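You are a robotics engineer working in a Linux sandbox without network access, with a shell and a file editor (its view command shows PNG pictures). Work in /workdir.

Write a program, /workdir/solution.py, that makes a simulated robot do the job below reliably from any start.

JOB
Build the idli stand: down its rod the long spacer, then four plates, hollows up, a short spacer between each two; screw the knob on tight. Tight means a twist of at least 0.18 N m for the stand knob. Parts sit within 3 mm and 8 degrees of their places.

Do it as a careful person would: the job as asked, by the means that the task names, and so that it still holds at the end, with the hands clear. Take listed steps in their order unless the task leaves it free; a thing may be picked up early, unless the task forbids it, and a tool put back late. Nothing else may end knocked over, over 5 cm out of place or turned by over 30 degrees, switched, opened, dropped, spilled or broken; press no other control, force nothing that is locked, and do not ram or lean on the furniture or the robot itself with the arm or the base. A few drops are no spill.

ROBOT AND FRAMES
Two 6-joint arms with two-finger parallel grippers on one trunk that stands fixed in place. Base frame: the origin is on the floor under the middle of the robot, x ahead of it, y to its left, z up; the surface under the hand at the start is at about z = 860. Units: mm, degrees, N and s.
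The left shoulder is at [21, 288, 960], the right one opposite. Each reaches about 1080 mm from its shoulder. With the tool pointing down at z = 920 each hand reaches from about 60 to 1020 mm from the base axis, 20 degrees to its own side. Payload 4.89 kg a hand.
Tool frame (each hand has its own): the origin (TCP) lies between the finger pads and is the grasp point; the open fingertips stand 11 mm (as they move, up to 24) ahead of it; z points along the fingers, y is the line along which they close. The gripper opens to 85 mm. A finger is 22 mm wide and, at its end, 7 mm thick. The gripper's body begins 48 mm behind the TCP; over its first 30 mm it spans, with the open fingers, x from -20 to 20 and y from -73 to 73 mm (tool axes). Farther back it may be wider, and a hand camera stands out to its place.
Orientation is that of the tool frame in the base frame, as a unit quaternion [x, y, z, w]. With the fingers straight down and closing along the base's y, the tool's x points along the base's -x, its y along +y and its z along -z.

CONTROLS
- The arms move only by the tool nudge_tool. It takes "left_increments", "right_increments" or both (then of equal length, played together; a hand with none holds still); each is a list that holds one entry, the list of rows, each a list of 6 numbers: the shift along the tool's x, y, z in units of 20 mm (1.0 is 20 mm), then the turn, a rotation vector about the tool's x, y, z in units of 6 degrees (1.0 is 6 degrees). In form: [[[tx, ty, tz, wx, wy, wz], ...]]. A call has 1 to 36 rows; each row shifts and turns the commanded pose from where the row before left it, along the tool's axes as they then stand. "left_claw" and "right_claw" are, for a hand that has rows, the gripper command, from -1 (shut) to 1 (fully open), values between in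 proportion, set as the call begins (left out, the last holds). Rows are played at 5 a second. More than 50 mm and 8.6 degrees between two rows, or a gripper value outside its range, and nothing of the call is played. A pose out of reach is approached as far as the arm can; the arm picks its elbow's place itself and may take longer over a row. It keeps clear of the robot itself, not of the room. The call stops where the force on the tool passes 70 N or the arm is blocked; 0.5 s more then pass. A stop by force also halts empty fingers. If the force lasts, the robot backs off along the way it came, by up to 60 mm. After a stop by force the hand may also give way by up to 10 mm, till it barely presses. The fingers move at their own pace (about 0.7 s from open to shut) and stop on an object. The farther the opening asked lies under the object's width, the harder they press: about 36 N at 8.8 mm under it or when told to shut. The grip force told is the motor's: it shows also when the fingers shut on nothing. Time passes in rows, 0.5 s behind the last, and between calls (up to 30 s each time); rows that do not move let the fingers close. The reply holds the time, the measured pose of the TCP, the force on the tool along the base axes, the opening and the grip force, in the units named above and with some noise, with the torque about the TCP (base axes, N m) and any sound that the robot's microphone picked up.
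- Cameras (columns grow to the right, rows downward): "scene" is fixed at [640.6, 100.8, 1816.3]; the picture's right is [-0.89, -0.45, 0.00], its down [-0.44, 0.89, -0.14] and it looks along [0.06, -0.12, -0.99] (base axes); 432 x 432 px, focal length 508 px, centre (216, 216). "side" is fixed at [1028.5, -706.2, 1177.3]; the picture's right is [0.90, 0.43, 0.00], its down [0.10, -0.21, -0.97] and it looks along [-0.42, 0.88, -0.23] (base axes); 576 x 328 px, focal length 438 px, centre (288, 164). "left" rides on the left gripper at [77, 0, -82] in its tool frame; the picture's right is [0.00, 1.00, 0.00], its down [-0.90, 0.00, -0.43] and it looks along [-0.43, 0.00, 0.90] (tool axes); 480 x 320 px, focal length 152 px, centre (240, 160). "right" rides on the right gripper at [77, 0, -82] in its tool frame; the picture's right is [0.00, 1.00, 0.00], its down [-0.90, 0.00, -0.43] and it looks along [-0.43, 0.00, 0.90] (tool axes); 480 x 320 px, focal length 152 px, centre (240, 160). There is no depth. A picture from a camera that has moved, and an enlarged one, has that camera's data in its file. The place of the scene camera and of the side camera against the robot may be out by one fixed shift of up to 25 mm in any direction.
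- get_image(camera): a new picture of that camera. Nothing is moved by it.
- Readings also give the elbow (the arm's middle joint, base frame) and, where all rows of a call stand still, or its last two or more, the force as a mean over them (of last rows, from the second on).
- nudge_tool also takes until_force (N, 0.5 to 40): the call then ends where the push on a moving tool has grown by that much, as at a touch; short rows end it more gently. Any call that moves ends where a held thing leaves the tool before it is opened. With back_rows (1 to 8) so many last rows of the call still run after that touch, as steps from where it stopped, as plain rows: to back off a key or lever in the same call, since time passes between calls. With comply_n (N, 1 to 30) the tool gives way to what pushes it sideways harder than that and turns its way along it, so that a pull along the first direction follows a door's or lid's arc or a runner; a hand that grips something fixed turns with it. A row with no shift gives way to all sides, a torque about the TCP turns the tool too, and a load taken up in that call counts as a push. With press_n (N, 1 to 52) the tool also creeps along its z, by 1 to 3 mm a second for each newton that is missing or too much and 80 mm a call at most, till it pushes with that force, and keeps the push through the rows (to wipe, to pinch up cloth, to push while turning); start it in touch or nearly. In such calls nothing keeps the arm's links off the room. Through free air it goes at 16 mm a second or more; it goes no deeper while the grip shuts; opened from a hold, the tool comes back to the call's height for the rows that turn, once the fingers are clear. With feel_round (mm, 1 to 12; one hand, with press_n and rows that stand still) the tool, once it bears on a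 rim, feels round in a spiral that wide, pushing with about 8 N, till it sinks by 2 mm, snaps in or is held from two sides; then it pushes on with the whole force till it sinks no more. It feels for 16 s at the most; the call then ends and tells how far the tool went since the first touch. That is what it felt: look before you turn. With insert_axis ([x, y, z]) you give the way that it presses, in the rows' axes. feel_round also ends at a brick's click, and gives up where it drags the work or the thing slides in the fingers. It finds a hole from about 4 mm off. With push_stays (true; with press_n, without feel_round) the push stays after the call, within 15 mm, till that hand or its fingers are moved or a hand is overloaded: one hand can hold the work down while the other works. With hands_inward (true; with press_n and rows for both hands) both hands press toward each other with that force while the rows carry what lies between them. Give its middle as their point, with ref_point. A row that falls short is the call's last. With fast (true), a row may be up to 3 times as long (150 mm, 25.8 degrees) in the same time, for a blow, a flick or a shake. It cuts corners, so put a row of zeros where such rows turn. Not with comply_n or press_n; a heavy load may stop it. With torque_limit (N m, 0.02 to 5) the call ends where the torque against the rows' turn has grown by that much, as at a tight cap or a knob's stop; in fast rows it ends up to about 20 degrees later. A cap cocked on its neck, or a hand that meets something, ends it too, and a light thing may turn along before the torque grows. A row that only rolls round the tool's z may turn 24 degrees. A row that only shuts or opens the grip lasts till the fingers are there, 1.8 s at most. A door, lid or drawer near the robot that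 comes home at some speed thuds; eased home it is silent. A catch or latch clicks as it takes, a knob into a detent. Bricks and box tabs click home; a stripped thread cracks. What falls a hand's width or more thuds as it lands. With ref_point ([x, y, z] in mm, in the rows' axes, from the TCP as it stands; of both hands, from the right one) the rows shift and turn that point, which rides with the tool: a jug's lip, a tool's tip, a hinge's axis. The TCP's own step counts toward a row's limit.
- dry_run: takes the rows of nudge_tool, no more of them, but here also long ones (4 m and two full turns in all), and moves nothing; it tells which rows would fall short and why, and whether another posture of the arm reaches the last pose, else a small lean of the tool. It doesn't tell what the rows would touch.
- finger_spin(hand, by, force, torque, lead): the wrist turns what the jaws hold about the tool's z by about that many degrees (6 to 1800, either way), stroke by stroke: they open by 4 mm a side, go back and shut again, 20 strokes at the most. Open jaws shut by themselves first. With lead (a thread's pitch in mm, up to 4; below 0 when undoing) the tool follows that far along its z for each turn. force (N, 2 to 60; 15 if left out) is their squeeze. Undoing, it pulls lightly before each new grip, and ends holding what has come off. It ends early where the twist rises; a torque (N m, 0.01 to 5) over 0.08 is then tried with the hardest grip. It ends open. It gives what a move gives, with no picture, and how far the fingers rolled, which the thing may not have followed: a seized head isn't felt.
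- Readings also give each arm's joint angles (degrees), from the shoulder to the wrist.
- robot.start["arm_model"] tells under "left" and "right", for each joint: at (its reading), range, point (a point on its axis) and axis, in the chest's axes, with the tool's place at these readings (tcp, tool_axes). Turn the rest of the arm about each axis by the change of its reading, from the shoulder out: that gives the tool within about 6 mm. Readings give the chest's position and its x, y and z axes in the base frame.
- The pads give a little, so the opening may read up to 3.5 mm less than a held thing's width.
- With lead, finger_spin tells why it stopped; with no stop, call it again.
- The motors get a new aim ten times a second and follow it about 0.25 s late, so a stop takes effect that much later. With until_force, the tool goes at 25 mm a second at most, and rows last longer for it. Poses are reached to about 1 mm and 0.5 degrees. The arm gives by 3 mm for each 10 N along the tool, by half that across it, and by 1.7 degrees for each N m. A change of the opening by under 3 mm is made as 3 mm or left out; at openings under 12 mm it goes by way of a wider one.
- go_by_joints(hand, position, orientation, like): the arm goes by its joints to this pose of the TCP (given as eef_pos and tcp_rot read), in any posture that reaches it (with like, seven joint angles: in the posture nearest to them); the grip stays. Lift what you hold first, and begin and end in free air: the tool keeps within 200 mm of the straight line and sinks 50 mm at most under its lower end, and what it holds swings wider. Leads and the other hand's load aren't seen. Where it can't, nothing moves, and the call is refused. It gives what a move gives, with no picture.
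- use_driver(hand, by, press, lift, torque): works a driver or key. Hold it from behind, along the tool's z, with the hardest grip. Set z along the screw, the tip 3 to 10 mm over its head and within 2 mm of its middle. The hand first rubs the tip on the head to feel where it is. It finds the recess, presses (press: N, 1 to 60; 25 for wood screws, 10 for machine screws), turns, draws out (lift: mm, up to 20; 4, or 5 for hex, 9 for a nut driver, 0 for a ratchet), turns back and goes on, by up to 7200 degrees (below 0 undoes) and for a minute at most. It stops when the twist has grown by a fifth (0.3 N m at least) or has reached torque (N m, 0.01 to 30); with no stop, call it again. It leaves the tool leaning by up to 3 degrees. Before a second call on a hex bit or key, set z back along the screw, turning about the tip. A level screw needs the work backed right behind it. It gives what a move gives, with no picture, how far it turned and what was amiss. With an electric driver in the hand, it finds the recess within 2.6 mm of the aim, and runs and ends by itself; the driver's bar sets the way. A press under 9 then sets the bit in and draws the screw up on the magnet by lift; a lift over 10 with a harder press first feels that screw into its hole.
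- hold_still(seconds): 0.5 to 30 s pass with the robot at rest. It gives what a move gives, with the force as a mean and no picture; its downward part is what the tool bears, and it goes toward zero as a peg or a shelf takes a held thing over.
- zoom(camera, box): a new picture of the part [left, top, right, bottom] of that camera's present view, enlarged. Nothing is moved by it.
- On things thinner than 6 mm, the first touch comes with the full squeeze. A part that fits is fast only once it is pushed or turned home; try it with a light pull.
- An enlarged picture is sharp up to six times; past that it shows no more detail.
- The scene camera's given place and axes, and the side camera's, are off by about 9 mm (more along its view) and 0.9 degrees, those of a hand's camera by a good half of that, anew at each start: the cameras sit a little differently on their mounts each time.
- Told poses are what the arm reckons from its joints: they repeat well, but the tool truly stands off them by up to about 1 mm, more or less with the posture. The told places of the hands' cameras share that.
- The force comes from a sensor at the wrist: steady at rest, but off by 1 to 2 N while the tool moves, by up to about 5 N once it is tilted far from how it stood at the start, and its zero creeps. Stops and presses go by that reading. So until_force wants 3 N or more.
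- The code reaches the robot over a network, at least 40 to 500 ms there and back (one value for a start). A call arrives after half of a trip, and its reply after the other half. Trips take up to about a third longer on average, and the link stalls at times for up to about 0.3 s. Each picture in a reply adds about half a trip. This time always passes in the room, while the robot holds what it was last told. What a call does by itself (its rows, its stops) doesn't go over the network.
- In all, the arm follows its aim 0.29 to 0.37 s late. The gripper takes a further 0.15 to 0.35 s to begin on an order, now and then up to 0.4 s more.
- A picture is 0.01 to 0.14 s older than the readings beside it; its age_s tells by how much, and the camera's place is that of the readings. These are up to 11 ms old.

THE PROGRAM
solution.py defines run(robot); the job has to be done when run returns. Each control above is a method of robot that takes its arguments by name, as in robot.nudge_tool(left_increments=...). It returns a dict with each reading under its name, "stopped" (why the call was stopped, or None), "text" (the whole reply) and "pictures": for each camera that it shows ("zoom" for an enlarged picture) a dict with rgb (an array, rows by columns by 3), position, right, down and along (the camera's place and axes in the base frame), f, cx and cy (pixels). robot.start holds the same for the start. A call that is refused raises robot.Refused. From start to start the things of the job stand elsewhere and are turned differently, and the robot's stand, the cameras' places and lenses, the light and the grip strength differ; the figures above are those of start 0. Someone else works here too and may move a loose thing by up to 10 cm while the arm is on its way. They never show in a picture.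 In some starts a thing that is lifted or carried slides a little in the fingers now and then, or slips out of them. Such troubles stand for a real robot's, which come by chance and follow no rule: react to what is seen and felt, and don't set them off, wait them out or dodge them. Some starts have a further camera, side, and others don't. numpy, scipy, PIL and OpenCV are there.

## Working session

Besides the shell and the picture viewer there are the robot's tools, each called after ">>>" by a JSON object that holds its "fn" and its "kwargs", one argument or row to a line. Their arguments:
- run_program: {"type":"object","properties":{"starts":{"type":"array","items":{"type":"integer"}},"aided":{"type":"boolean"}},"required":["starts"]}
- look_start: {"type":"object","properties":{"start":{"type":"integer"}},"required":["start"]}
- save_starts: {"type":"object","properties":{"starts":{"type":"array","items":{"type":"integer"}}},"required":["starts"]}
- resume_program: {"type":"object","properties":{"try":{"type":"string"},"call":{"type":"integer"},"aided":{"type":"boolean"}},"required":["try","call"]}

Start 0 reads:
clock: 0.0
left_eef_pos: [543.1, 137.7, 1146.6]
left_tcp_rot: [-0.001, 1.0, 0.0, 0.0]
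left_force: [0.0, 0.0, 0.0]
left_wrist_torque: [0.0, 0.0, 0.0]
left_opening: 85.1
left_finger_force: 0.1
left_joint angles: [16.4, 7.0, 0.0, 82.0, 89.0, 90.0, 16.5]
left_elbow: [107.0, 399.1, 1381.9]
right_eef_pos: [586.6, -298.6, 1137.0]
right_tcp_rot: [0.0, 1.0, 0.0, 0.001]
right_force: [0.0, 0.0, 0.0]
right_wrist_torque: [0.0, 0.0, 0.0]
right_opening: 85.1
right_finger_force: 0.0
right_joint angles: [-1.4, 4.2, 0.0, 86.5, 90.8, 90.0, -1.4]
right_elbow: [91.0, -413.9, 1384.1]
chest position: [0.0, 0.1, 959.9]
chest axes: [[1.0, 0.0004, 0.0], [-0.0004, 1.0, 0.0], [0.0, 0.0, 1.0]]
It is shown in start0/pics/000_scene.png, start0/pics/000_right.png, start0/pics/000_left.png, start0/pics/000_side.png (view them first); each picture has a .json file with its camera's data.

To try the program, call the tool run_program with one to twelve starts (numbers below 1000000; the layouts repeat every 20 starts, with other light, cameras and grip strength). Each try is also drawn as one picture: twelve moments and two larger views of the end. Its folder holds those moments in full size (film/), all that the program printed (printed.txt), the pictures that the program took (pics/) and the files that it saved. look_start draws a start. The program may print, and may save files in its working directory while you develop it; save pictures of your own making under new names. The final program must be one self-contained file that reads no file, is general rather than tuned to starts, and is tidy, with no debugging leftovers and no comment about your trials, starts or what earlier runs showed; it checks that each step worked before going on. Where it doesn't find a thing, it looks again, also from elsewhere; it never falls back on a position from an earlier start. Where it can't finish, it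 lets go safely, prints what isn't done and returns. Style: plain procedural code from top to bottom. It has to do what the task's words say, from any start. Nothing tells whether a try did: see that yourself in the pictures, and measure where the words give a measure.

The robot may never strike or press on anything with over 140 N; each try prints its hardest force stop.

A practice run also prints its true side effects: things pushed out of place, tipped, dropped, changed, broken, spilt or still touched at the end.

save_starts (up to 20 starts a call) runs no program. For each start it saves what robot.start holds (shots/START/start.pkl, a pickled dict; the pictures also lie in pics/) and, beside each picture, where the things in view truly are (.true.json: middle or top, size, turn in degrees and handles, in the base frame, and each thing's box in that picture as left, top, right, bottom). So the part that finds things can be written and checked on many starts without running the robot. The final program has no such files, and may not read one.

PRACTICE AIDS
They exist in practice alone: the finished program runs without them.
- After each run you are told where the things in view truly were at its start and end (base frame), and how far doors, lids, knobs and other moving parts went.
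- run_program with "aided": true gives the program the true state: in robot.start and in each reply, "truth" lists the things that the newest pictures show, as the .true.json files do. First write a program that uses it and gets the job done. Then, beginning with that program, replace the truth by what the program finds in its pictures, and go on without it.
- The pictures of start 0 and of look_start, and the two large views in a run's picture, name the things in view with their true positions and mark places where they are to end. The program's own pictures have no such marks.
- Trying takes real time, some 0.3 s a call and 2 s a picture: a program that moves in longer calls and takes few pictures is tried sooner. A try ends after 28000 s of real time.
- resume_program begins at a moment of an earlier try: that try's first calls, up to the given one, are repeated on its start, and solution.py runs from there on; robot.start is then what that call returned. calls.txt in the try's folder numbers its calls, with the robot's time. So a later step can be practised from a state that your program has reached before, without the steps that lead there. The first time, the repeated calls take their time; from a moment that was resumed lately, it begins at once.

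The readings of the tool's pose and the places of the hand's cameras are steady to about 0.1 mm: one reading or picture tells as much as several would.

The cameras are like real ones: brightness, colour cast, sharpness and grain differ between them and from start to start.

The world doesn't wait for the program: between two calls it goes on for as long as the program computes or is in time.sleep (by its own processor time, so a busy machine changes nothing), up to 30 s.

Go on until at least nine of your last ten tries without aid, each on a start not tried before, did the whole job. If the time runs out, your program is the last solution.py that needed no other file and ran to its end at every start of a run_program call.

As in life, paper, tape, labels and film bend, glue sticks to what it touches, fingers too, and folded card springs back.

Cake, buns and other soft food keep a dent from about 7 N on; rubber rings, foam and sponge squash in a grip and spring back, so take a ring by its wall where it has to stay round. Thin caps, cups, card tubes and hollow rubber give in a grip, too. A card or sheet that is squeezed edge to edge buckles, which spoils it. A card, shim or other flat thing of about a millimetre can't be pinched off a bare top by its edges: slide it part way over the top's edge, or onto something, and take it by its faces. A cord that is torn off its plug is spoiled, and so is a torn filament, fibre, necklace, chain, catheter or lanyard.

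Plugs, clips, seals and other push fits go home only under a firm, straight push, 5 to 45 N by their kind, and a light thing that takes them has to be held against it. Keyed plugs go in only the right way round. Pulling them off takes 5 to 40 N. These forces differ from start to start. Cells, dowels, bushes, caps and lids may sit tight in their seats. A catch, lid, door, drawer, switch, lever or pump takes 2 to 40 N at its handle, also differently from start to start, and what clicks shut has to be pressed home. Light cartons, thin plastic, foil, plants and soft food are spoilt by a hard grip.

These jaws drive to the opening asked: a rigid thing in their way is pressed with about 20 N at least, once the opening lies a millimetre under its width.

```bash
cd /workdir; ls -laR . | head -50; for f in start0/pics/*.json; do echo $f; cat $f; echo; done; nproc; python3 -c "import sys,numpy,scipy,cv2,PIL;print(sys.version,numpy.__version__,scipy.__version__,cv2.__version__)"
```

```text
.:
total 16
drwxr-xr-x  4 agent agent 4096 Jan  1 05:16 .
drwxr-xr-x 22 root  root  4096 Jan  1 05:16 ..
drwxr-xr-x  2 agent agent 4096 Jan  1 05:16 pics
drwxr-xr-x  3 agent agent 4096 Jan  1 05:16 start0

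./pics:
total 8
drwxr-xr-x 2 agent agent 4096 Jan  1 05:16 .
drwxr-xr-x 4 agent agent 4096 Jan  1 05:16 ..

./start0:
total 12
drwxr-xr-x 3 agent agent 4096 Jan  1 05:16 .
drwxr-xr-x 4 agent agent 4096 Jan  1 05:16 ..
drwxr-xr-x 2 agent agent 4096 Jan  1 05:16 pics

./start0/pics:
total 1308
drwxr-xr-x 2 agent agent   4096 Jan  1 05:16 .
drwxr-xr-x 3 agent agent   4096 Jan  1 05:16 ..
-rw-r--r-- 1 agent agent    193 Jan  1  1970 000_left.json
-rw-r--r-- 1 agent agent 271299 Jan  1  1970 000_left.png
-rw-r--r-- 1 agent agent    194 Jan  1  1970 000_right.json
-rw-r--r-- 1 agent agent 310150 Jan  1  1970 000_right.png
-rw-r--r-- 1 agent agent    197 Jan  1  1970 000_scene.json
-rw-r--r-- 1 agent agent 378751 Jan  1  1970 000_scene.png
-rw-r--r-- 1 agent agent    195 Jan  1  1970 000_side.json
-rw-r--r-- 1 agent agent 344127 Jan  1  1970 000_side.png
start0/pics/000_left.json
{"position": [466.6, 137.7, 1227.7], "right": [-0.0018, 1.0, 0.0002], "down": [0.9031, 0.0016, 0.4295], "along": [0.4295, 0.0009, -0.9031], "f": 152.0, "cx": 240.0, "cy": 160.0, "age_s": 0.021}
start0/pics/000_right.json
{"position": [509.4, -299.8, 1219.2], "right": [-0.0012, 1.0, 0.0015], "down": [0.9025, 0.0005, 0.4307], "along": [0.4307, 0.0019, -0.9025], "f": 152.0, "cx": 240.0, "cy": 160.0, "age_s": 0.052}
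start0/pics/000_scene.json
{"position": [640.6, 100.8, 1816.3], "right": [-0.8942, -0.4478, 0.0], "down": [-0.4436, 0.8859, -0.1354], "along": [0.0606, -0.1211, -0.9908], "f": 508.5, "cx": 216.0, "cy": 216.0, "age_s": 0.106}
start0/pics/000_side.json
{"position": [1028.5, -706.2, 1177.3], "right": [0.9009, 0.4341, 0.0], "down": [0.1017, -0.211, -0.9722], "along": [-0.422, 0.8758, -0.2342], "f": 438.2, "cx": 288.0, "cy": 164.0, "age_s": 0.054}
2
3.13.15 (main, Aug  5 2026, 12:25:43) [GCC 15.3.0] 2.3.5 1.16.1 4.12.0
```

View /workdir/start0/pics/000_scene.png

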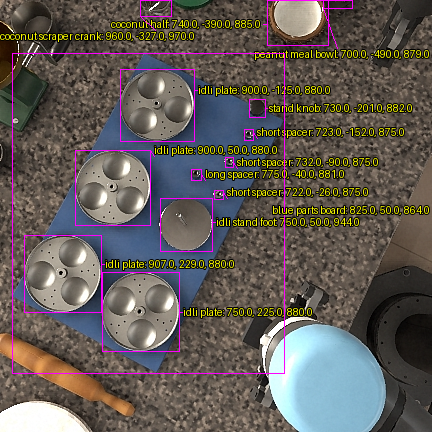

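View /workdir/start0/pics/000_side.png

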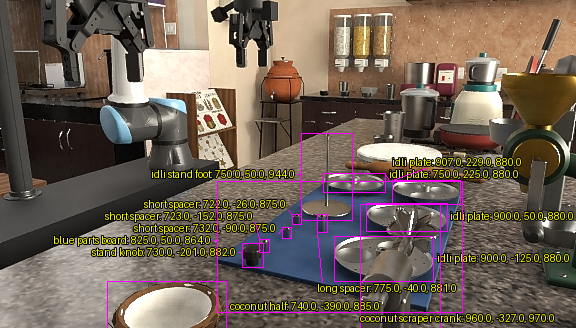

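View /workdir/start0/pics/000_left.png

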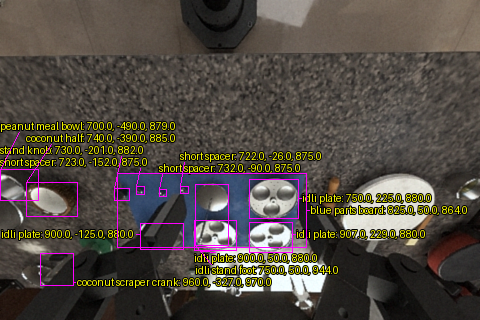

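View /workdir/start0/pics/000_right.png

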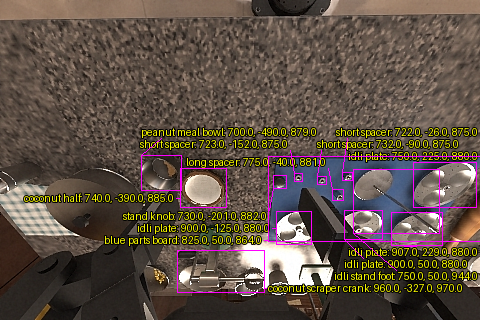

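>>> {"fn": "save_starts", "kwargs": {
  "starts": [0,1,2,3,4,5,6,7,8,9,10,11,12,13,14,15,16,17,18,19]
}}

```text
shots/0: start.pkl, pics/000_scene.true.json, pics/000_right.true.json, pics/000_left.true.json, pics/000_side.true.json
shots/1: start.pkl, pics/000_scene.true.json, pics/000_right.true.json, pics/000_left.true.json, pics/000_side.true.json
shots/2: start.pkl, pics/000_scene.true.json, pics/000_right.true.json, pics/000_left.true.json, pics/000_side.true.json
shots/3: start.pkl, pics/000_scene.true.json, pics/000_right.true.json, pics/000_left.true.json, pics/000_side.true.json
shots/4: start.pkl, pics/000_scene.true.json, pics/000_right.true.json, pics/000_left.true.json, pics/000_side.true.json
shots/5: start.pkl, pics/000_scene.true.json, pics/000_right.true.json, pics/000_left.true.json, pics/000_side.true.json
shots/6: start.pkl, pics/000_scene.true.json, pics/000_right.true.json, pics/000_left.true.json, pics/000_side.true.json
shots/7: start.pkl, pics/000_scene.true.json, pics/000_right.true.json, pics/000_left.true.json, pics/000_side.true.json
shots/8: start.pkl, pics/000_scene.true.json, pics/000_right.true.json, pics/000_left.true.json, pics/000_side.true.json
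shots/9: start.pkl, pics/000_scene.true.json, pics/000_right.true.json, pics/000_left.true.json, pics/000_side.true.json
shots/10: start.pkl, pics/000_scene.true.json, pics/000_right.true.json, pics/000_left.true.json, pics/000_side.true.json
shots/11: start.pkl, pics/000_scene.true.json, pics/000_right.true.json, pics/000_left.true.json, pics/000_side.true.json
shots/12: start.pkl, pics/000_scene.true.json, pics/000_right.true.json, pics/000_left.true.json, pics/000_side.true.json
shots/13: start.pkl, pics/000_scene.true.json, pics/000_right.true.json, pics/000_left.true.json, pics/000_side.true.json
shots/14: start.pkl, pics/000_scene.true.json, pics/000_right.true.json, pics/000_left.true.json, pics/000_side.true.json
shots/15: start.pkl, pics/000_scene.true.json, pics/000_right.true.json, pics/000_left.true.json, pics/000_side.true.json
shots/16: start.pkl, pics/000_scene.true.json, pics/000_right.true.json, pics/000_left.true.json, pics/000_side.true.json
shots/17: start.pkl, pics/000_scene.true.json, pics/000_right.true.json, pics/000_left.true.json, pics/000_side.true.json
shots/18: start.pkl, pics/000_scene.true.json, pics/000_right.true.json, pics/000_left.true.json, pics/000_side.true.json
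shots/19: start.pkl, pics/000_scene.true.json, pics/000_right.true.json, pics/000_left.true.json, pics/000_side.true.json
```

```bash
cd /workdir; ls shots/0 shots/0/pics; cat shots/0/pics/000_scene.true.json; echo; python3 -c "
import pickle
s=pickle.load(open('shots/0/start.pkl','rb'))
for k,v in s.items():
    if k=='pictures':
        for c,p in v.items(): print(c,{a:(b.shape if a=='rgb' else b) for a,b in p.items()})
    else: print(k,repr(v))
"
```

```text
shots/0:
pics
start.pkl

shots/0/pics:
000_left.json
000_left.png
000_left.true.json
000_right.json
000_right.png
000_right.true.json
000_scene.json
000_scene.png
000_scene.true.json
000_side.json
000_side.png
000_side.true.json
{"time_s": 0.0, "things": [{"name": "long spacer", "centre": [775.0, -40.0, 881.0], "size": [16.0, 16.0, 26.0], "yaw": -90.0, "tilt": 0, "foot_top_z": [868.0, 894.0], "box": [191, 169, 201, 180]}, {"name": "idli plate", "centre": [750.0, 225.0, 880.0], "size": [138.0, 135.0, 24.0], "yaw": -90.0, "tilt": 0, "foot_top_z": [868.0, 892.0], "box": [102, 272, 179, 351]}, {"name": "short spacer", "centre": [732.0, -90.0, 875.0], "size": [16.0, 16.0, 14.0], "yaw": -52.0, "tilt": 0, "foot_top_z": [868.0, 882.0], "box": [225, 157, 233, 167]}, {"name": "idli plate", "centre": [907.0, 229.0, 880.0], "size": [138.0, 135.0, 24.0], "yaw": -177.0, "tilt": 0, "foot_top_z": [868.0, 892.0], "box": [24, 235, 101, 312]}, {"name": "short spacer", "centre": [723.0, -152.0, 875.0], "size": [16.0, 16.0, 14.0], "yaw": -132.0, "tilt": 0, "foot_top_z": [868.0, 882.0], "box": [244, 129, 253, 140]}, {"name": "idli plate", "centre": [900.0, 50.0, 880.0], "size": [138.0, 135.0, 24.0], "yaw": -40.0, "tilt": 0, "foot_top_z": [868.0, 892.0], "box": [75, 150, 150, 225]}, {"name": "short spacer", "centre": [722.0, -26.0, 875.0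], "size": [16.0, 16.0, 14.0], "yaw": -104.0, "tilt": 0, "foot_top_z": [868.0, 882.0], "box": [214, 190, 223, 199]}, {"name": "idli plate", "centre": [900.0, -125.0, 880.0], "size": [138.0, 135.0, 24.0], "yaw": -15.0, "tilt": 0, "foot_top_z": [868.0, 892.0], "box": [120, 69, 194, 141]}, {"name": "stand knob", "centre": [730.0, -201.0, 882.0], "size": [29.0, 29.0, 28.0], "yaw": 51.0, "tilt": 0, "foot_top_z": [868.0, 896.0], "box": [249, 99, 265, 117]}, {"name": "coconut half", "centre": [740.0, -390.0, 885.0], "size": [108.0, 103.0, 49.0], "yaw": -90.0, "tilt": 0, "foot_top_z": [860.0, 909.0], "box": [267, 0, 328, 45]}, {"name": "peanut meal bowl", "centre": [700.0, -490.0, 879.0], "size": [84.0, 84.0, 38.0], "yaw": -90.0, "tilt": 0, "foot_top_z": [860.0, 898.0], "box": [323, 0, 352, 8]}, {"name": "idli stand foot", "centre": [750.0, 50.0, 944.0], "size": [96.0, 96.0, 153.0], "yaw": -90.0, "tilt": 0, "foot_top_z": [868.0, 1021.0], "box": [160, 198, 212, 251]}, {"name": "blue parts board", "centre": [825.0, 50.0, 864.0], "size": [520.0, 300.0, 8.0], "yaw": -90.0, "tilt": 0, "foot_top_z": [860.0, 868.0], "box": [12, 53, 284, 373]}, {"name": "coconut scraper crank", "centre": [960.0, -327.0, 970.0], "handles": [[960.0, -461.0, 920.0]], "moves": "turns", "axis": [0.0, -1.0, 0.0], "pivot": [960.0, -406.0, 985.0], "now": 0.0, "shut_open": [0.0, 360.0], "box": [140, 0, 171, 16]}]}
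stopped None
text 'clock: 0.0\nleft_eef_pos: [543.1, 137.7, 1146.6]\nleft_tcp_rot: [-0.001, 1.0, 0.0, 0.0]\nleft_force: [0.0, 0.0, 0.0]\nleft_wrist_torque: [0.0, 0.0, 0.0]\nleft_opening: 85.1\nleft_finger_force: 0.1\nleft_joint angles: [16.4, 7.0, 0.0, 82.0, 89.0, 90.0, 16.5]\nleft_elbow: [107.0, 399.1, 1381.9]\nright_eef_pos: [586.6, -298.6, 1137.0]\nright_tcp_rot: [0.0, 1.0, 0.0, 0.001]\nright_force: [0.0, 0.0, 0.0]\nright_wrist_torque: [0.0, 0.0, 0.0]\nright_opening: 85.1\nright_finger_force: 0.0\nright_joint angles: [-1.4, 4.2, 0.0, 86.5, 90.8, 90.0, -1.4]\nright_elbow: [91.0, -413.9, 1384.1]\nchest position: [0.0, 0.1, 959.9]\nchest axes: [[1.0, 0.0004, 0.0], [-0.0004, 1.0, 0.0], [0.0, 0.0, 1.0]]'
clock 0.0
left_eef_pos [543.1, 137.7, 1146.6]
left_tcp_rot [-0.001, 1.0, 0.0, 0.0]
left_force [0.0, 0.0, 0.0]
left_wrist_torque [0.0, 0.0, 0.0]
left_opening 85.1
left_finger_force 0.1
left_joint angles [16.4, 7.0, 0.0, 82.0, 89.0, 90.0, 16.5]
left_elbow [107.0, 399.1, 1381.9]
right_eef_pos [586.6, -298.6, 1137.0]
right_tcp_rot [0.0, 1.0, 0.0, 0.001]
right_force [0.0, 0.0, 0.0]
right_wrist_torque [0.0, 0.0, 0.0]
right_opening 85.1
right_finger_force 0.0
right_joint angles [-1.4, 4.2, 0.0, 86.5, 90.8, 90.0, -1.4]
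right_elbow [91.0, -413.9, 1384.1]
chest position [0.0, 0.1, 959.9]
chest axes [[1.0, 0.0004, 0.0], [-0.0004, 1.0, 0.0], [0.0, 0.0, 1.0]]
scene {'position': array([ 640.6,  100.8, 1816.3]), 'right': array([-0.8942, -0.4478,  0.    ]), 'down': array([-0.4436,  0.8859, -0.1354]), 'along': array([ 0.0606, -0.1211, -0.9908]), 'f': 508.5, 'cx': 216.0, 'cy': 216.0, 'age_s': 0.106, 'rgb': (432, 432, 3)}
right {'position': array([ 509.4, -299.8, 1219.2]), 'right': array([-0.0012,  1.    ,  0.0015]), 'down': array([9.025e-01, 5.000e-04, 4.307e-01]), 'along': array([ 0.4307,  0.0019, -0.9025]), 'f': 152.0, 'cx': 240.0, 'cy': 160.0, 'age_s': 0.052, 'rgb': (320, 480, 3)}
left {'position': array([ 466.6,  137.7, 1227.7]), 'right': array([-1.8e-03,  1.0e+00,  2.0e-04]), 'down': array([0.9031, 0.0016, 0.4295]), 'along': array([ 4.295e-01,  9.000e-04, -9.031e-01]), 'f': 152.0, 'cx': 240.0, 'cy': 160.0, 'age_s': 0.021, 'rgb': (320, 480, 3)}
side {'position': array([1028.5, -706.2, 1177.3]), 'right': array([0.9009, 0.4341, 0.    ]), 'down': array([ 0.1017, -0.211 , -0.9722]), 'along': array([-0.422 ,  0.8758, -0.2342]), 'f': 438.2, 'cx': 288.0, 'cy': 164.0, 'age_s': 0.054, 'rgb': (328, 576, 3)}
arm_model {'left': {'at': [16.45, 6.97, 0.0, 82.01, 88.96, 89.96, 16.48], 'range': [[-170.0, 170.0], [-95.0, 112.0], [0.0, 0.0], [2.0, 164.0], [-66.0, 273.0], [-170.0, 170.0], [-175.0, 175.0]], 'point': [[60.0, 420.0, 0.0], [20.9, 287.6, 0.0], [20.9, 287.6, 0.0], [107.5, 398.7, 421.9], [483.4, 287.7, 428.8], [447.5, 165.9, 428.8], [543.3, 137.5, 328.7]], 'axis': [[0.0, 0.0, -1.0], [0.2831, 0.9591, 0.0], [0.0, 0.0, 0.0], [0.2831, 0.9591, 0.0], [-0.2831, -0.9591, 0.0], [0.9591, -0.2831, -0.0005], [0.0007, 0.0004, 1.0]], 'slides': [False, False, False, False, False, False, False], 'tcp': [543.2, 137.5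, 186.7], 'tool_axes': [[-1.0, -0.0006, 0.0007], [-0.0006, 1.0, -0.0004], [-0.0007, -0.0004, -1.0]]}, 'right': {'at': [-1.42, 4.2, 0.0, 86.53, 90.79, 89.96, -1.43], 'range': [[-170.0, 170.0], [-95.0, 112.0], [0.0, 0.0], [2.0, 164.0], [-66.0, 273.0], [-170.0, 170.0], [-175.0, 175.0]], 'point': [[60.0, -420.0, 0.0], [63.4, -282.0, 0.0], [63.4, -282.0, 0.0], [91.3, -413.8, 423.9], [483.2, -423.5, 418.8], [486.3, -296.5, 418.8], [586.4, -298.9, 318.9]], 'axis': [[0.0, 0.0, 1.0], [0.0248, 0.9997, 0.0], [0.0, 0.0, 0.0], [0.0248, 0.9997, 0.0], [-0.0248, -0.9997, 0.0], [-0.9997, 0.0248, -0.0009], [0.001, 0.0007, -1.0]], 'slides': [False, False, False, False, False, False, False], 'tcp': [586.5, -298.8, 176.9], 'tool_axes': [[-1.0, -0.0002, -0.001], [-0.0002, 1.0, 0.0007], [0.001, 0.0007, -1.0]]}}
```

```bash
cd /workdir; python3 -c "
import pickle,json,glob
import numpy as np
for i in range(20):
    s=pickle.load(open(f'shots/{i}/start.pkl','rb'))
    print('==',i,s['left_eef_pos'],s['right_eef_pos'],s['chest position'],s['chest axes'][0],{c:(p['rgb'].shape[:2],p['f'],list(p['position'].round().astype(int).tolist())) for c,p in s['pictures'].items()})
    T={}
    for f in glob.glob(f'shots/{i}/pics/*.true.json'):
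        for t in json.load(open(f))['things']:
            T[(t['name'],tuple(t['centre']))]=t
    for k in sorted(T):
        t=T[k]; print('   ',k,t.get('size'),t.get('yaw'),t.get('tilt'),t.get('foot_top_z'))
" | head -150
```

```text
== 0 [543.1, 137.7, 1146.6] [586.6, -298.6, 1137.0] [0.0, 0.1, 959.9] [1.0, 0.0004, 0.0] {'scene': ((432, 432), 508.5, [641, 101, 1816]), 'right': ((320, 480), 152.0, [509, -300, 1219]), 'left': ((320, 480), 152.0, [467, 138, 1228]), 'side': ((328, 576), 438.2, [1028, -706, 1177])}
    ('blue parts board', (825.0, 50.0, 864.0)) [520.0, 300.0, 8.0] -90.0 0 [860.0, 868.0]
    ('coconut half', (740.0, -390.0, 885.0)) [108.0, 103.0, 49.0] -90.0 0 [860.0, 909.0]
    ('coconut scraper crank', (960.0, -327.0, 970.0)) None None None None
    ('idli plate', (750.0, 225.0, 880.0)) [138.0, 135.0, 24.0] -90.0 0 [868.0, 892.0]
    ('idli plate', (900.0, -125.0, 880.0)) [138.0, 135.0, 24.0] -15.0 0 [868.0, 892.0]
    ('idli plate', (900.0, 50.0, 880.0)) [138.0, 135.0, 24.0] -40.0 0 [868.0, 892.0]
    ('idli plate', (907.0, 229.0, 880.0)) [138.0, 135.0, 24.0] -177.0 0 [868.0, 892.0]
    ('idli stand foot', (750.0, 50.0, 944.0)) [96.0, 96.0, 153.0] -90.0 0 [868.0, 1021.0]
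    ('long spacer', (775.0, -40.0, 881.0)) [16.0, 16.0, 26.0] -90.0 0 [868.0, 894.0]
    ('peanut meal bowl', (700.0, -490.0, 879.0)) [84.0, 84.0, 38.0] -90.0 0 [860.0, 898.0]
    ('short spacer', (722.0, -26.0, 875.0)) [16.0, 16.0, 14.0] -104.0 0 [868.0, 882.0]
    ('short spacer', (723.0, -152.0, 875.0)) [16.0, 16.0, 14.0] -132.0 0 [868.0, 882.0]
    ('short spacer', (732.0, -90.0, 875.0)) [16.0, 16.0, 14.0] -52.0 0 [868.0, 882.0]
    ('stand knob', (730.0, -201.0, 882.0)) [29.0, 29.0, 28.0] 51.0 0 [868.0, 896.0]
== 1 [531.9, 177.5, 1124.2] [504.5, -244.2, 1188.0] [-0.1, -0.1, 960.0] [1.0, 0.0, 0.0] {'scene': ((432, 432), 528.2, [516, 186, 1817]), 'right': ((320, 480), 152.0, [429, -244, 1270]), 'left': ((320, 480), 152.0, [455, 178, 1205]), 'side': ((328, 576), 450.6, [228, -578, 1216])}
    ('blue parts board', (825.0, 50.0, 864.0)) [520.0, 300.0, 8.0] -90.0 0 [860.0, 868.0]
    ('coconut half', (740.0, -390.0, 885.0)) [108.0, 103.0, 49.0] -90.0 0 [860.0, 909.0]
    ('idli plate', (750.0, 225.0, 880.0)) [138.0, 135.0, 24.0] -90.0 0 [868.0, 892.0]
    ('idli plate', (900.0, -125.0, 880.0)) [138.0, 135.0, 24.0] -15.0 0 [868.0, 892.0]
    ('idli plate', (900.0, 50.0, 880.0)) [138.0, 135.0, 24.0] -40.0 0 [868.0, 892.0]
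    ('idli plate', (900.0, 225.0, 880.0)) [138.0, 135.0, 24.0] -65.0 0 [868.0, 892.0]
    ('idli stand foot', (750.0, 50.0, 944.0)) [96.0, 96.0, 153.0] -90.0 0 [868.0, 1021.0]
    ('long spacer', (775.0, -40.0, 881.0)) [16.0, 16.0, 26.0] -90.0 0 [868.0, 894.0]
    ('peanut meal bowl', (700.0, -490.0, 879.0)) [84.0, 84.0, 38.0] -90.0 0 [860.0, 898.0]
    ('short spacer', (698.0, -32.0, 875.0)) [16.0, 16.0, 14.0] -14.0 0 [868.0, 882.0]
    ('short spacer', (712.0, -92.0, 875.0)) [16.0, 16.0, 14.0] 83.0 0 [868.0, 882.0]
    ('short spacer', (715.0, -160.0, 875.0)) [16.0, 16.0, 14.0] -90.0 0 [868.0, 882.0]
    ('stand knob', (755.0, -162.0, 882.0)) [29.0, 29.0, 28.0] 169.0 0 [868.0, 896.0]
    ('third top prep drawer', (540.0, 185.0, 717.0)) None None None None
== 2 [541.9, 142.1, 1126.1] [583.5, -435.0, 1148.8] [0.0, 0.2, 960.1] [1.0, 0.0, 0.0] {'scene': ((432, 432), 456.6, [678, -31, 1871]), 'right': ((320, 480), 152.0, [507, -436, 1231]), 'left': ((320, 480), 152.0, [466, 142, 1207]), 'side': ((328, 576), 450.6, [290, -808, 1197])}
    ('blue parts board', (725.0, 0.0, 864.0)) [520.0, 300.0, 8.0] -90.0 0 [860.0, 868.0]
    ('coconut half', (640.0, -440.0, 885.0)) [108.0, 103.0, 49.0] -90.0 0 [860.0, 909.0]
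    ('coconut scraper crank', (860.0, -377.0, 970.0)) None None None None
    ('idli plate', (650.0, 175.0, 880.0)) [138.0, 135.0, 24.0] -90.0 0 [868.0, 892.0]
    ('idli plate', (800.0, -175.0, 880.0)) [138.0, 135.0, 24.0] -15.0 0 [868.0, 892.0]
    ('idli plate', (800.0, 0.0, 880.0)) [138.0, 135.0, 24.0] -40.0 0 [868.0, 892.0]
    ('idli plate', (819.0, 205.0, 880.0)) [138.0, 135.0, 24.0] -172.0 0 [868.0, 892.0]
    ('idli stand foot', (650.0, 0.0, 944.0)) [96.0, 96.0, 153.0] -90.0 0 [868.0, 1021.0]
    ('long spacer', (675.0, -90.0, 881.0)) [16.0, 16.0, 26.0] -90.0 0 [868.0, 894.0]
    ('peanut meal bowl', (600.0, -540.0, 879.0)) [84.0, 84.0, 38.0] -90.0 0 [860.0, 898.0]
    ('rolling pin', (750.0, 335.0, 879.0)) [38.0, 340.0, 37.0] -90.0 0 [860.0, 897.0]
    ('short spacer', (615.0, -210.0, 875.0)) [16.0, 16.0, 14.0] -90.0 0 [868.0, 882.0]
    ('short spacer', (615.0, -150.0, 875.0)) [16.0, 16.0, 14.0] -90.0 0 [868.0, 882.0]
    ('short spacer', (615.0, -90.0, 875.0)) [16.0, 16.0, 14.0] -90.0 0 [868.0, 882.0]
    ('spice box lid', (700.0, -730.0, 932.0)) [208.0, 208.0, 34.0] -90.0 0 [915.0, 949.0]
    ('stand knob', (659.0, -208.0, 882.0)) [29.0, 29.0, 28.0] -4.0 0 [868.0, 896.0]
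== 3 [507.0, 239.5, 1123.6] [504.6, -244.3, 1217.6] [-0.0, -0.0, 960.2] [1.0, 0.0, 0.0] {'scene': ((432, 432), 593.5, [395, -69, 1790]), 'right': ((320, 480), 152.0, [426, -245, 1300]), 'left': ((320, 480), 152.0, [430, 239, 1205]), 'side': ((328, 576), 411.0, [458, -646, 1358])}
    ('blue parts board', (775.0, 100.0, 864.0)) [520.0, 300.0, 8.0] -90.0 0 [860.0, 868.0]
    ('coconut half', (690.0, -340.0, 885.0)) [108.0, 103.0, 49.0] -90.0 0 [860.0, 909.0]
    ('idli plate', (700.0, 275.0, 880.0)) [138.0, 135.0, 24.0] -90.0 0 [868.0, 892.0]
    ('idli plate', (850.0, -75.0, 880.0)) [138.0, 135.0, 24.0] -15.0 0 [868.0, 892.0]
    ('idli plate', (850.0, 100.0, 880.0)) [138.0, 135.0, 24.0] -40.0 0 [868.0, 892.0]
    ('idli plate', (850.0, 275.0, 880.0)) [138.0, 135.0, 24.0] -65.0 0 [868.0, 892.0]
    ('idli stand foot', (700.0, 100.0, 944.0)) [96.0, 96.0, 153.0] -90.0 0 [868.0, 1021.0]
    ('long spacer', (725.0, 10.0, 881.0)) [16.0, 16.0, 26.0] -90.0 0 [868.0, 894.0]
    ('peanut meal bowl', (650.0, -440.0, 879.0)) [84.0, 84.0, 38.0] -90.0 0 [860.0, 898.0]
    ('rolling pin', (800.0, 435.0, 879.0)) [38.0, 340.0, 37.0] -90.0 0 [860.0, 897.0]
    ('short spacer', (665.0, -50.0, 875.0)) [16.0, 16.0, 14.0] -90.0 0 [868.0, 882.0]
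    ('short spacer', (665.0, 10.0, 875.0)) [16.0, 16.0, 14.0] -90.0 0 [868.0, 882.0]
    ('short spacer', (673.0, -106.0, 875.0)) [16.0, 16.0, 14.0] -63.0 0 [868.0, 882.0]
    ('stand knob', (636.0, -211.0, 874.0)) [29.0, 29.0, 28.0] 166.0 180 [860.0, 888.0]
== 4 [465.2, 93.5, 1192.0] [497.3, -367.9, 1177.1] [0.1, -0.1, 960.2] [1.0, 0.0, 0.0] {'scene': ((432, 432), 463.8, [644, -817, 1166]), 'right': ((320, 480), 152.0, [420, -367, 1259]), 'left': ((320, 480), 152.0, [388, 93, 1273]), 'side': ((328, 576), 446.2, [231, 633, 1165])}
    ('blue parts board', (675.0, 0.0, 864.0)) [520.0, 300.0, 8.0] -90.0 0 [860.0, 868.0]
    ('coconut half', (590.0, -440.0, 885.0)) [108.0, 103.0, 49.0] -90.0 0 [860.0, 909.0]
    ('coconut scraper crank', (810.0, -377.0, 970.0)) None None None None
    ('idli plate', (600.0, 175.0, 880.0)) [138.0, 135.0, 24.0] -90.0 0 [868.0, 892.0]
    ('idli plate', (750.0, -175.0, 880.0)) [138.0, 135.0, 24.0] -15.0 0 [868.0, 892.0]
    ('idli plate', (750.0, 0.0, 880.0)) [138.0, 135.0, 24.0] -40.0 0 [868.0, 892.0]
    ('idli plate', (750.0, 175.0, 880.0)) [138.0, 135.0, 24.0] -65.0 0 [868.0, 892.0]
    ('idli stand foot', (600.0, 0.0, 944.0)) [96.0, 96.0, 153.0] -90.0 0 [868.0, 1021.0]
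    ('long spacer', (625.0, -90.0, 881.0)) [16.0, 16.0, 26.0] -90.0 0 [868.0, 894.0]
    ('peanut meal bowl', (550.0, -540.0, 879.0)) [84.0, 84.0, 38.0] -90.0 0 [860.0, 898.0]
    ('short spacer', (565.0, -150.0, 875.0)) [16.0, 16.0, 14.0] -90.0 0 [868.0, 882.0]
    ('short spacer', (565.0, -90.0, 875.0)) [16.0, 16.0, 14.0] -90.0 0 [868.0, 882.0]
    ('short spacer', (583.0, -210.0, 875.0)) [16.0, 16.0, 14.0] -94.0 0 [868.0, 882.0]
    ('stand knob', (469.0, -142.0, 874.0)) [29.0, 29.0, 28.0] 166.0 180 [860.0, 888.0]
== 5 [595.7, 403.9, 1141.9] [531.3, -178.9, 1171.8] [-0.2, 0.0, 960.0] [1.0, 0.0, 0.0] {'scene': ((432, 432), 557.3, [360, 15, 1804]), 'right': ((320, 480), 152.0, [454, -180, 1254]), 'left': ((320, 480), 152.0, [519, 404, 1223]), 'side': ((328, 576), 450.6, [639, -593, 1323])}
    ('blue parts board', (675.0, 200.0, 864.0)) [520.0, 300.0, 8.0] -90.0 0 [860.0, 868.0]
    ('coconut half', (590.0, -240.0, 885.0)) [108.0, 103.0, 49.0] -90.0 0 [860.0, 909.0]
    ('coconut scraper crank', (810.0, -177.0, 970.0)) None None None None
    ('idli plate', (600.0, 375.0, 880.0)) [138.0, 135.0, 24.0] -90.0 0 [868.0, 892.0]
    ('idli plate', (750.0, 200.0, 880.0)) [138.0, 135.0, 24.0] -40.0 0 [868.0, 892.0]
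    ('idli plate', (760.0, 410.0, 880.0)) [138.0, 135.0, 24.0] -7.0 0 [868.0, 892.0]
    ('idli plate', (768.0, 11.0, 880.0)) [138.0, 135.0, 24.0] 91.0 0 [868.0, 892.0]
    ('idli stand foot', (600.0, 200.0, 944.0)) [96.0, 96.0, 153.0] -90.0 0 [868.0, 1021.0]
    ('long spacer', (625.0, 110.0, 881.0)) [16.0, 16.0, 26.0] -90.0 0 [868.0, 894.0]
    ('peanut meal bowl', (550.0, -340.0, 879.0)) [84.0, 84.0, 38.0] -90.0 0 [860.0, 898.0]
    ('rolling pin', (700.0, 535.0, 879.0)) [38.0, 340.0, 37.0] -90.0 0 [860.0, 897.0]
    ('round rolling board', (635.0, 700.0, 877.0)) [236.0, 236.0, 34.0] -90.0 0 [860.0, 894.0]
    ('short spacer', (565.0, 50.0, 875.0)) [16.0, 16.0, 14.0] -90.0 0 [868.0, 882.0]
    ('short spacer', (565.0, 110.0, 875.0)) [16.0, 16.0, 14.0] -90.0 0 [868.0, 882.0]
    ('short spacer', (582.0, 1.0, 875.0)) [16.0, 16.0, 14.0] -5.0 0 [868.0, 882.0]
    ('stand knob', (626.0, -57.0, 882.0)) [29.0, 29.0, 28.0] 119.0 0 [868.0, 896.0]
== 6 [536.7, 162.0, 1178.1] [513.0, -226.1, 1180.3] [-0.1, -0.0, 960.0] [1.0, 0.0, 0.0] {'scene': ((432, 432), 503.7, [206, -504, 1315]), 'right': ((320, 480), 152.0, [437, -227, 1262]), 'left': ((320, 480), 152.0, [460, 162, 1260]), 'side': ((328, 576), 414.3, [1039, -615, 1213])}
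    ('blue parts board', (775.0, 100.0, 864.0)) [520.0, 300.0, 8.0] -90.0 0 [860.0, 868.0]
    ('coconut half', (690.0, -340.0, 885.0)) [108.0, 103.0, 49.0] -90.0 0 [860.0, 909.0]
    ('idli plate', (700.0, 275.0, 880.0)) [138.0, 135.0, 24.0] -90.0 0 [868.0, 892.0]
    ('idli plate', (850.0, -75.0, 880.0)) [138.0, 135.0, 24.0] -15.0 0 [868.0, 892.0]
    ('idli plate', (850.0, 100.0, 880.0)) [138.0, 135.0, 24.0] -40.0 0 [868.0, 892.0]
    ('idli plate', (850.0, 275.0, 880.0)) [138.0, 135.0, 24.0] -65.0 0 [868.0, 892.0]
    ('idli stand foot', (700.0, 100.0, 944.0)) [96.0, 96.0, 153.0] -90.0 0 [868.0, 1021.0]
    ('long spacer', (725.0, 10.0, 881.0)) [16.0, 16.0, 26.0] -90.0 0 [868.0, 894.0]
    ('peanut meal bowl', (650.0, -440.0, 879.0)) [84.0, 84.0, 38.0] -90.0 0 [860.0, 898.0]
    ('short spacer', (665.0, -110.0, 875.0)) [16.0, 16.0, 14.0] -90.0 0 [868.0, 882.0]
    ('short spacer', (665.0, -50.0, 875.0)) [16.0, 16.0, 14.0] -90.0 0 [868.0, 882.0]
    ('short spacer', (665.0, 10.0, 875.0)) [16.0, 16.0, 14.0] -90.0 0 [868.0, 882.0]
    ('stand knob', (736.0, -58.0, 882.0)) [29.0, 29.0, 28.0] -92.0 0 [868.0, 896.0]
== 7 [554.8, 229.1, 1184.7] [522.2, -203.2, 1171.3] [0.1, 0.2, 959.7] [1.0, 0.0, 0.0] {'scene': ((432, 432), 543.7, [494, -184, 1789]), 'right': ((320, 480), 152.0, [445, -204, 1253]), 'left': ((320, 480), 152.0, [478, 229, 1266]), 'side': ((328, 576), 439.7, [842, 843, 1238])}
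    ('blue parts board', (775.0, 100.0, 864.0)) [520.0, 300.0, 8.0] -90.0 0 [860.0, 868.0]
    ('coconut half', (690.0, -340.0, 885.0)) [108.0, 103.0, 49.0] -90.0 0 [860.0, 909.0]
    ('coconut scraper crank', (910.0, -277.0, 970.0)) None None None None
    ('idli plate', (700.0, 275.0, 880.0)) [138.0, 135.0, 24.0] -90.0 0 [868.0, 892.0]
    ('idli plate', (850.0, -75.0, 880.0)) [138.0, 135.0, 24.0] -15.0 0 [868.0, 892.0]
    ('idli plate', (850.0, 100.0, 880.0)) [138.0, 135.0, 24.0] -40.0 0 [868.0, 892.0]
    ('idli plate', (850.0, 275.0, 880.0)) [138.0, 135.0, 24.0] -65.0 0 [868.0, 892.0]
    ('idli stand foot', (700.0, 100.0, 944.0)) [96.0, 96.0, 153.0] -90.0 0 [868.0, 1021.0]
    ('long spacer', (725.0, 10.0, 881.0)) [16.0, 16.0, 26.0] -90.0 0 [868.0, 894.0]
    ('peanut meal bowl', (650.0, -440.0, 879.0)) [84.0, 84.0, 38.0] -90.0 0 [860.0, 898.0]
    ('rolling pin', (800.0, 435.0, 879.0)) [38.0, 340.0, 37.0] -90.0 0 [860.0, 897.0]
    ('short spacer', (647.0, -97.0, 875.0)) [16.0, 16.0, 14.0] 82.0 0 [868.0, 882.0]
    ('short spacer', (650.0, -64.0, 875.0)) [16.0, 16.0, 14.0] 167.0 0 [868.0, 882.0]
    ('short spacer', (665.0, 10.0, 875.0)) [16.0, 16.0, 14.0] -90.0 0 [868.0, 882.0]
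    ('stand knob', (614.0, 45.0, 874.0)) [29.0, 29.0, 28.0] 67.0 0 [860.0, 888.0]
== 8 [535.8, 165.3, 1147.8] [611.6, -316.3, 1162.3] [0.1, 0.2, 960.0] [1.0, 0.0004, 0.0] {'scene': ((432, 432), 528.0, [428, -219, 1781]), 'right': ((320, 480), 152.0, [534, -317, 1244]), 'left': ((320, 480), 152.0, [459, 165, 1229]), 'side': ((328, 576), 450.6, [244, -638, 1305])}
    ('blue parts board', (725.0, 50.0, 864.0)) [520.0, 300.0, 8.0] -90.0 0 [860.0, 868.0]
    ('coconut half', (640.0, -390.0, 885.0)) [108.0, 103.0, 49.0] -90.0 0 [860.0, 909.0]
    ('coconut scraper crank', (860.0, -327.0, 970.0)) None None None None
    ('idli plate', (650.0, 225.0, 880.0)) [138.0, 135.0, 24.0] -90.0 0 [868.0, 892.0]
    ('idli plate', (800.0, -125.0, 880.0)) [138.0, 135.0, 24.0] -15.0 0 [868.0, 892.0]
    ('idli plate', (800.0, 50.0, 880.0)) [138.0, 135.0, 24.0] -40.0 0 [868.0, 892.0]
    ('idli plate', (800.0, 225.0, 880.0)) [138.0, 135.0, 24.0] -65.0 0 [868.0, 892.0]
    ('idli stand foot', (650.0, 50.0, 944.0)) [96.0, 96.0, 153.0] -90.0 0 [868.0, 1021.0]
    ('long spacer', (675.0, -40.0, 881.0)) [16.0, 16.0, 26.0] -90.0 0 [868.0, 894.0]
    ('peanut meal bowl', (600.0, -490.0, 879.0)) [84.0, 84.0, 38.0] -90.0 0 [860.0, 898.0]
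    ('rolling pin', (750.0, 385.0, 879.0)) [38.0, 340.0, 37.0] -90.0 0 [860.0, 897.0]
    ('short spacer', (597.0, -157.0, 875.0)) [16.0, 16.0, 14.0] 118.0 0 [868.0, 882.0]
    ('short spacer', (604.0, -52.0, 875.0)) [16.0, 16.0, 14.0] 19.0 0 [868.0, 882.0]
    ('short spacer', (615.0, -100.0, 875.0)) [16.0, 16.0, 14.0] -90.0 0 [868.0, 882.0]
    ('stand knob', (647.0, -199.0, 882.0)) [29.0, 29.0, 28.0] -42.0 0 [868.0, 896.0]
    ('third top prep drawer', (440.0, 185.0, 717.0)) None None None None
== 9 [465.2, 88.5, 1184.4] [485.7, -280.1, 1150.8] [-0.1, -0.1, 960.1] [1.0, 0.0, 0.0] {'scene': ((432, 432), 475.5, [912, -685, 1190]), 'right': ((320, 480), 152.0, [409, -279, 1233]), 'left': ((320, 480), 152.0, [388, 89, 1266]), 'side': ((328, 576), 450.6, [56, -565, 1192])}
    ('blue parts board', (675.0, 50.0, 864.0)) [520.0, 300.0, 8.0] -90.0 0 [860.0, 868.0]
    ('coconut half', (590.0, -390.0, 885.0)) [108.0, 103.0, 49.0] -90.0 0 [860.0, 909.0]
    ('coconut scraper crank', (810.0, -327.0, 970.0)) None None None None
    ('idli plate', (600.0, 225.0, 880.0)) [138.0, 135.0, 24.0] -90.0 0 [868.0, 892.0]
    ('idli plate', (750.0, -125.0, 880.0)) [138.0, 135.0, 24.0] -15.0 0 [868.0, 892.0]
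    ('idli plate', (750.0, 50.0, 880.0)) [138.0, 135.0, 24.0] -40.0 0 [868.0, 892.0]
    ('idli plate', (750.0, 225.0, 880.0)) [138.0, 135.0, 24.0] -65.0 0 [868.0, 892.0]
    ('idli stand foot', (600.0, 50.0, 944.0)) [96.0, 96.0, 153.0] -90.0 0 [868.0, 1021.0]Traceback (most recent call last):
  File "<string>", line 12, in <module>
    t=T[k]; print('   ',k,t.get('size'),t.get('yaw'),t.get('tilt'),t.get('foot_top_z'))
            ~~~~~^^^^^^^^^^^^^^^^^^^^^^^^^^^^^^^^^^^^^^^^^^^^^^^^^^^^^^^^^^^^^^^^^^^^^^
BrokenPipeError: [Errno 32] Broken pipe
```

```bash
cd /workdir; mkdir -p v; python3 -c "
import pickle,cv2,numpy as np
ims=[]
for i in range(20):
    s=pickle.load(open(f'shots/{i}/start.pkl','rb'))
    im=s['pictures']['scene']['rgb'][:,:,::-1].copy()
    im=cv2.resize(im,(400,400),interpolation=cv2.INTER_AREA)
    cv2.putText(im,str(i),(5,20),0,0.7,(0,255,255),2)
    ims.append(im)
cv2.imwrite('v/scenes.png',np.vstack([np.hstack(ims[r*5:r*5+5]) for r in range(4)]))
"
```

```text
(no output)
```

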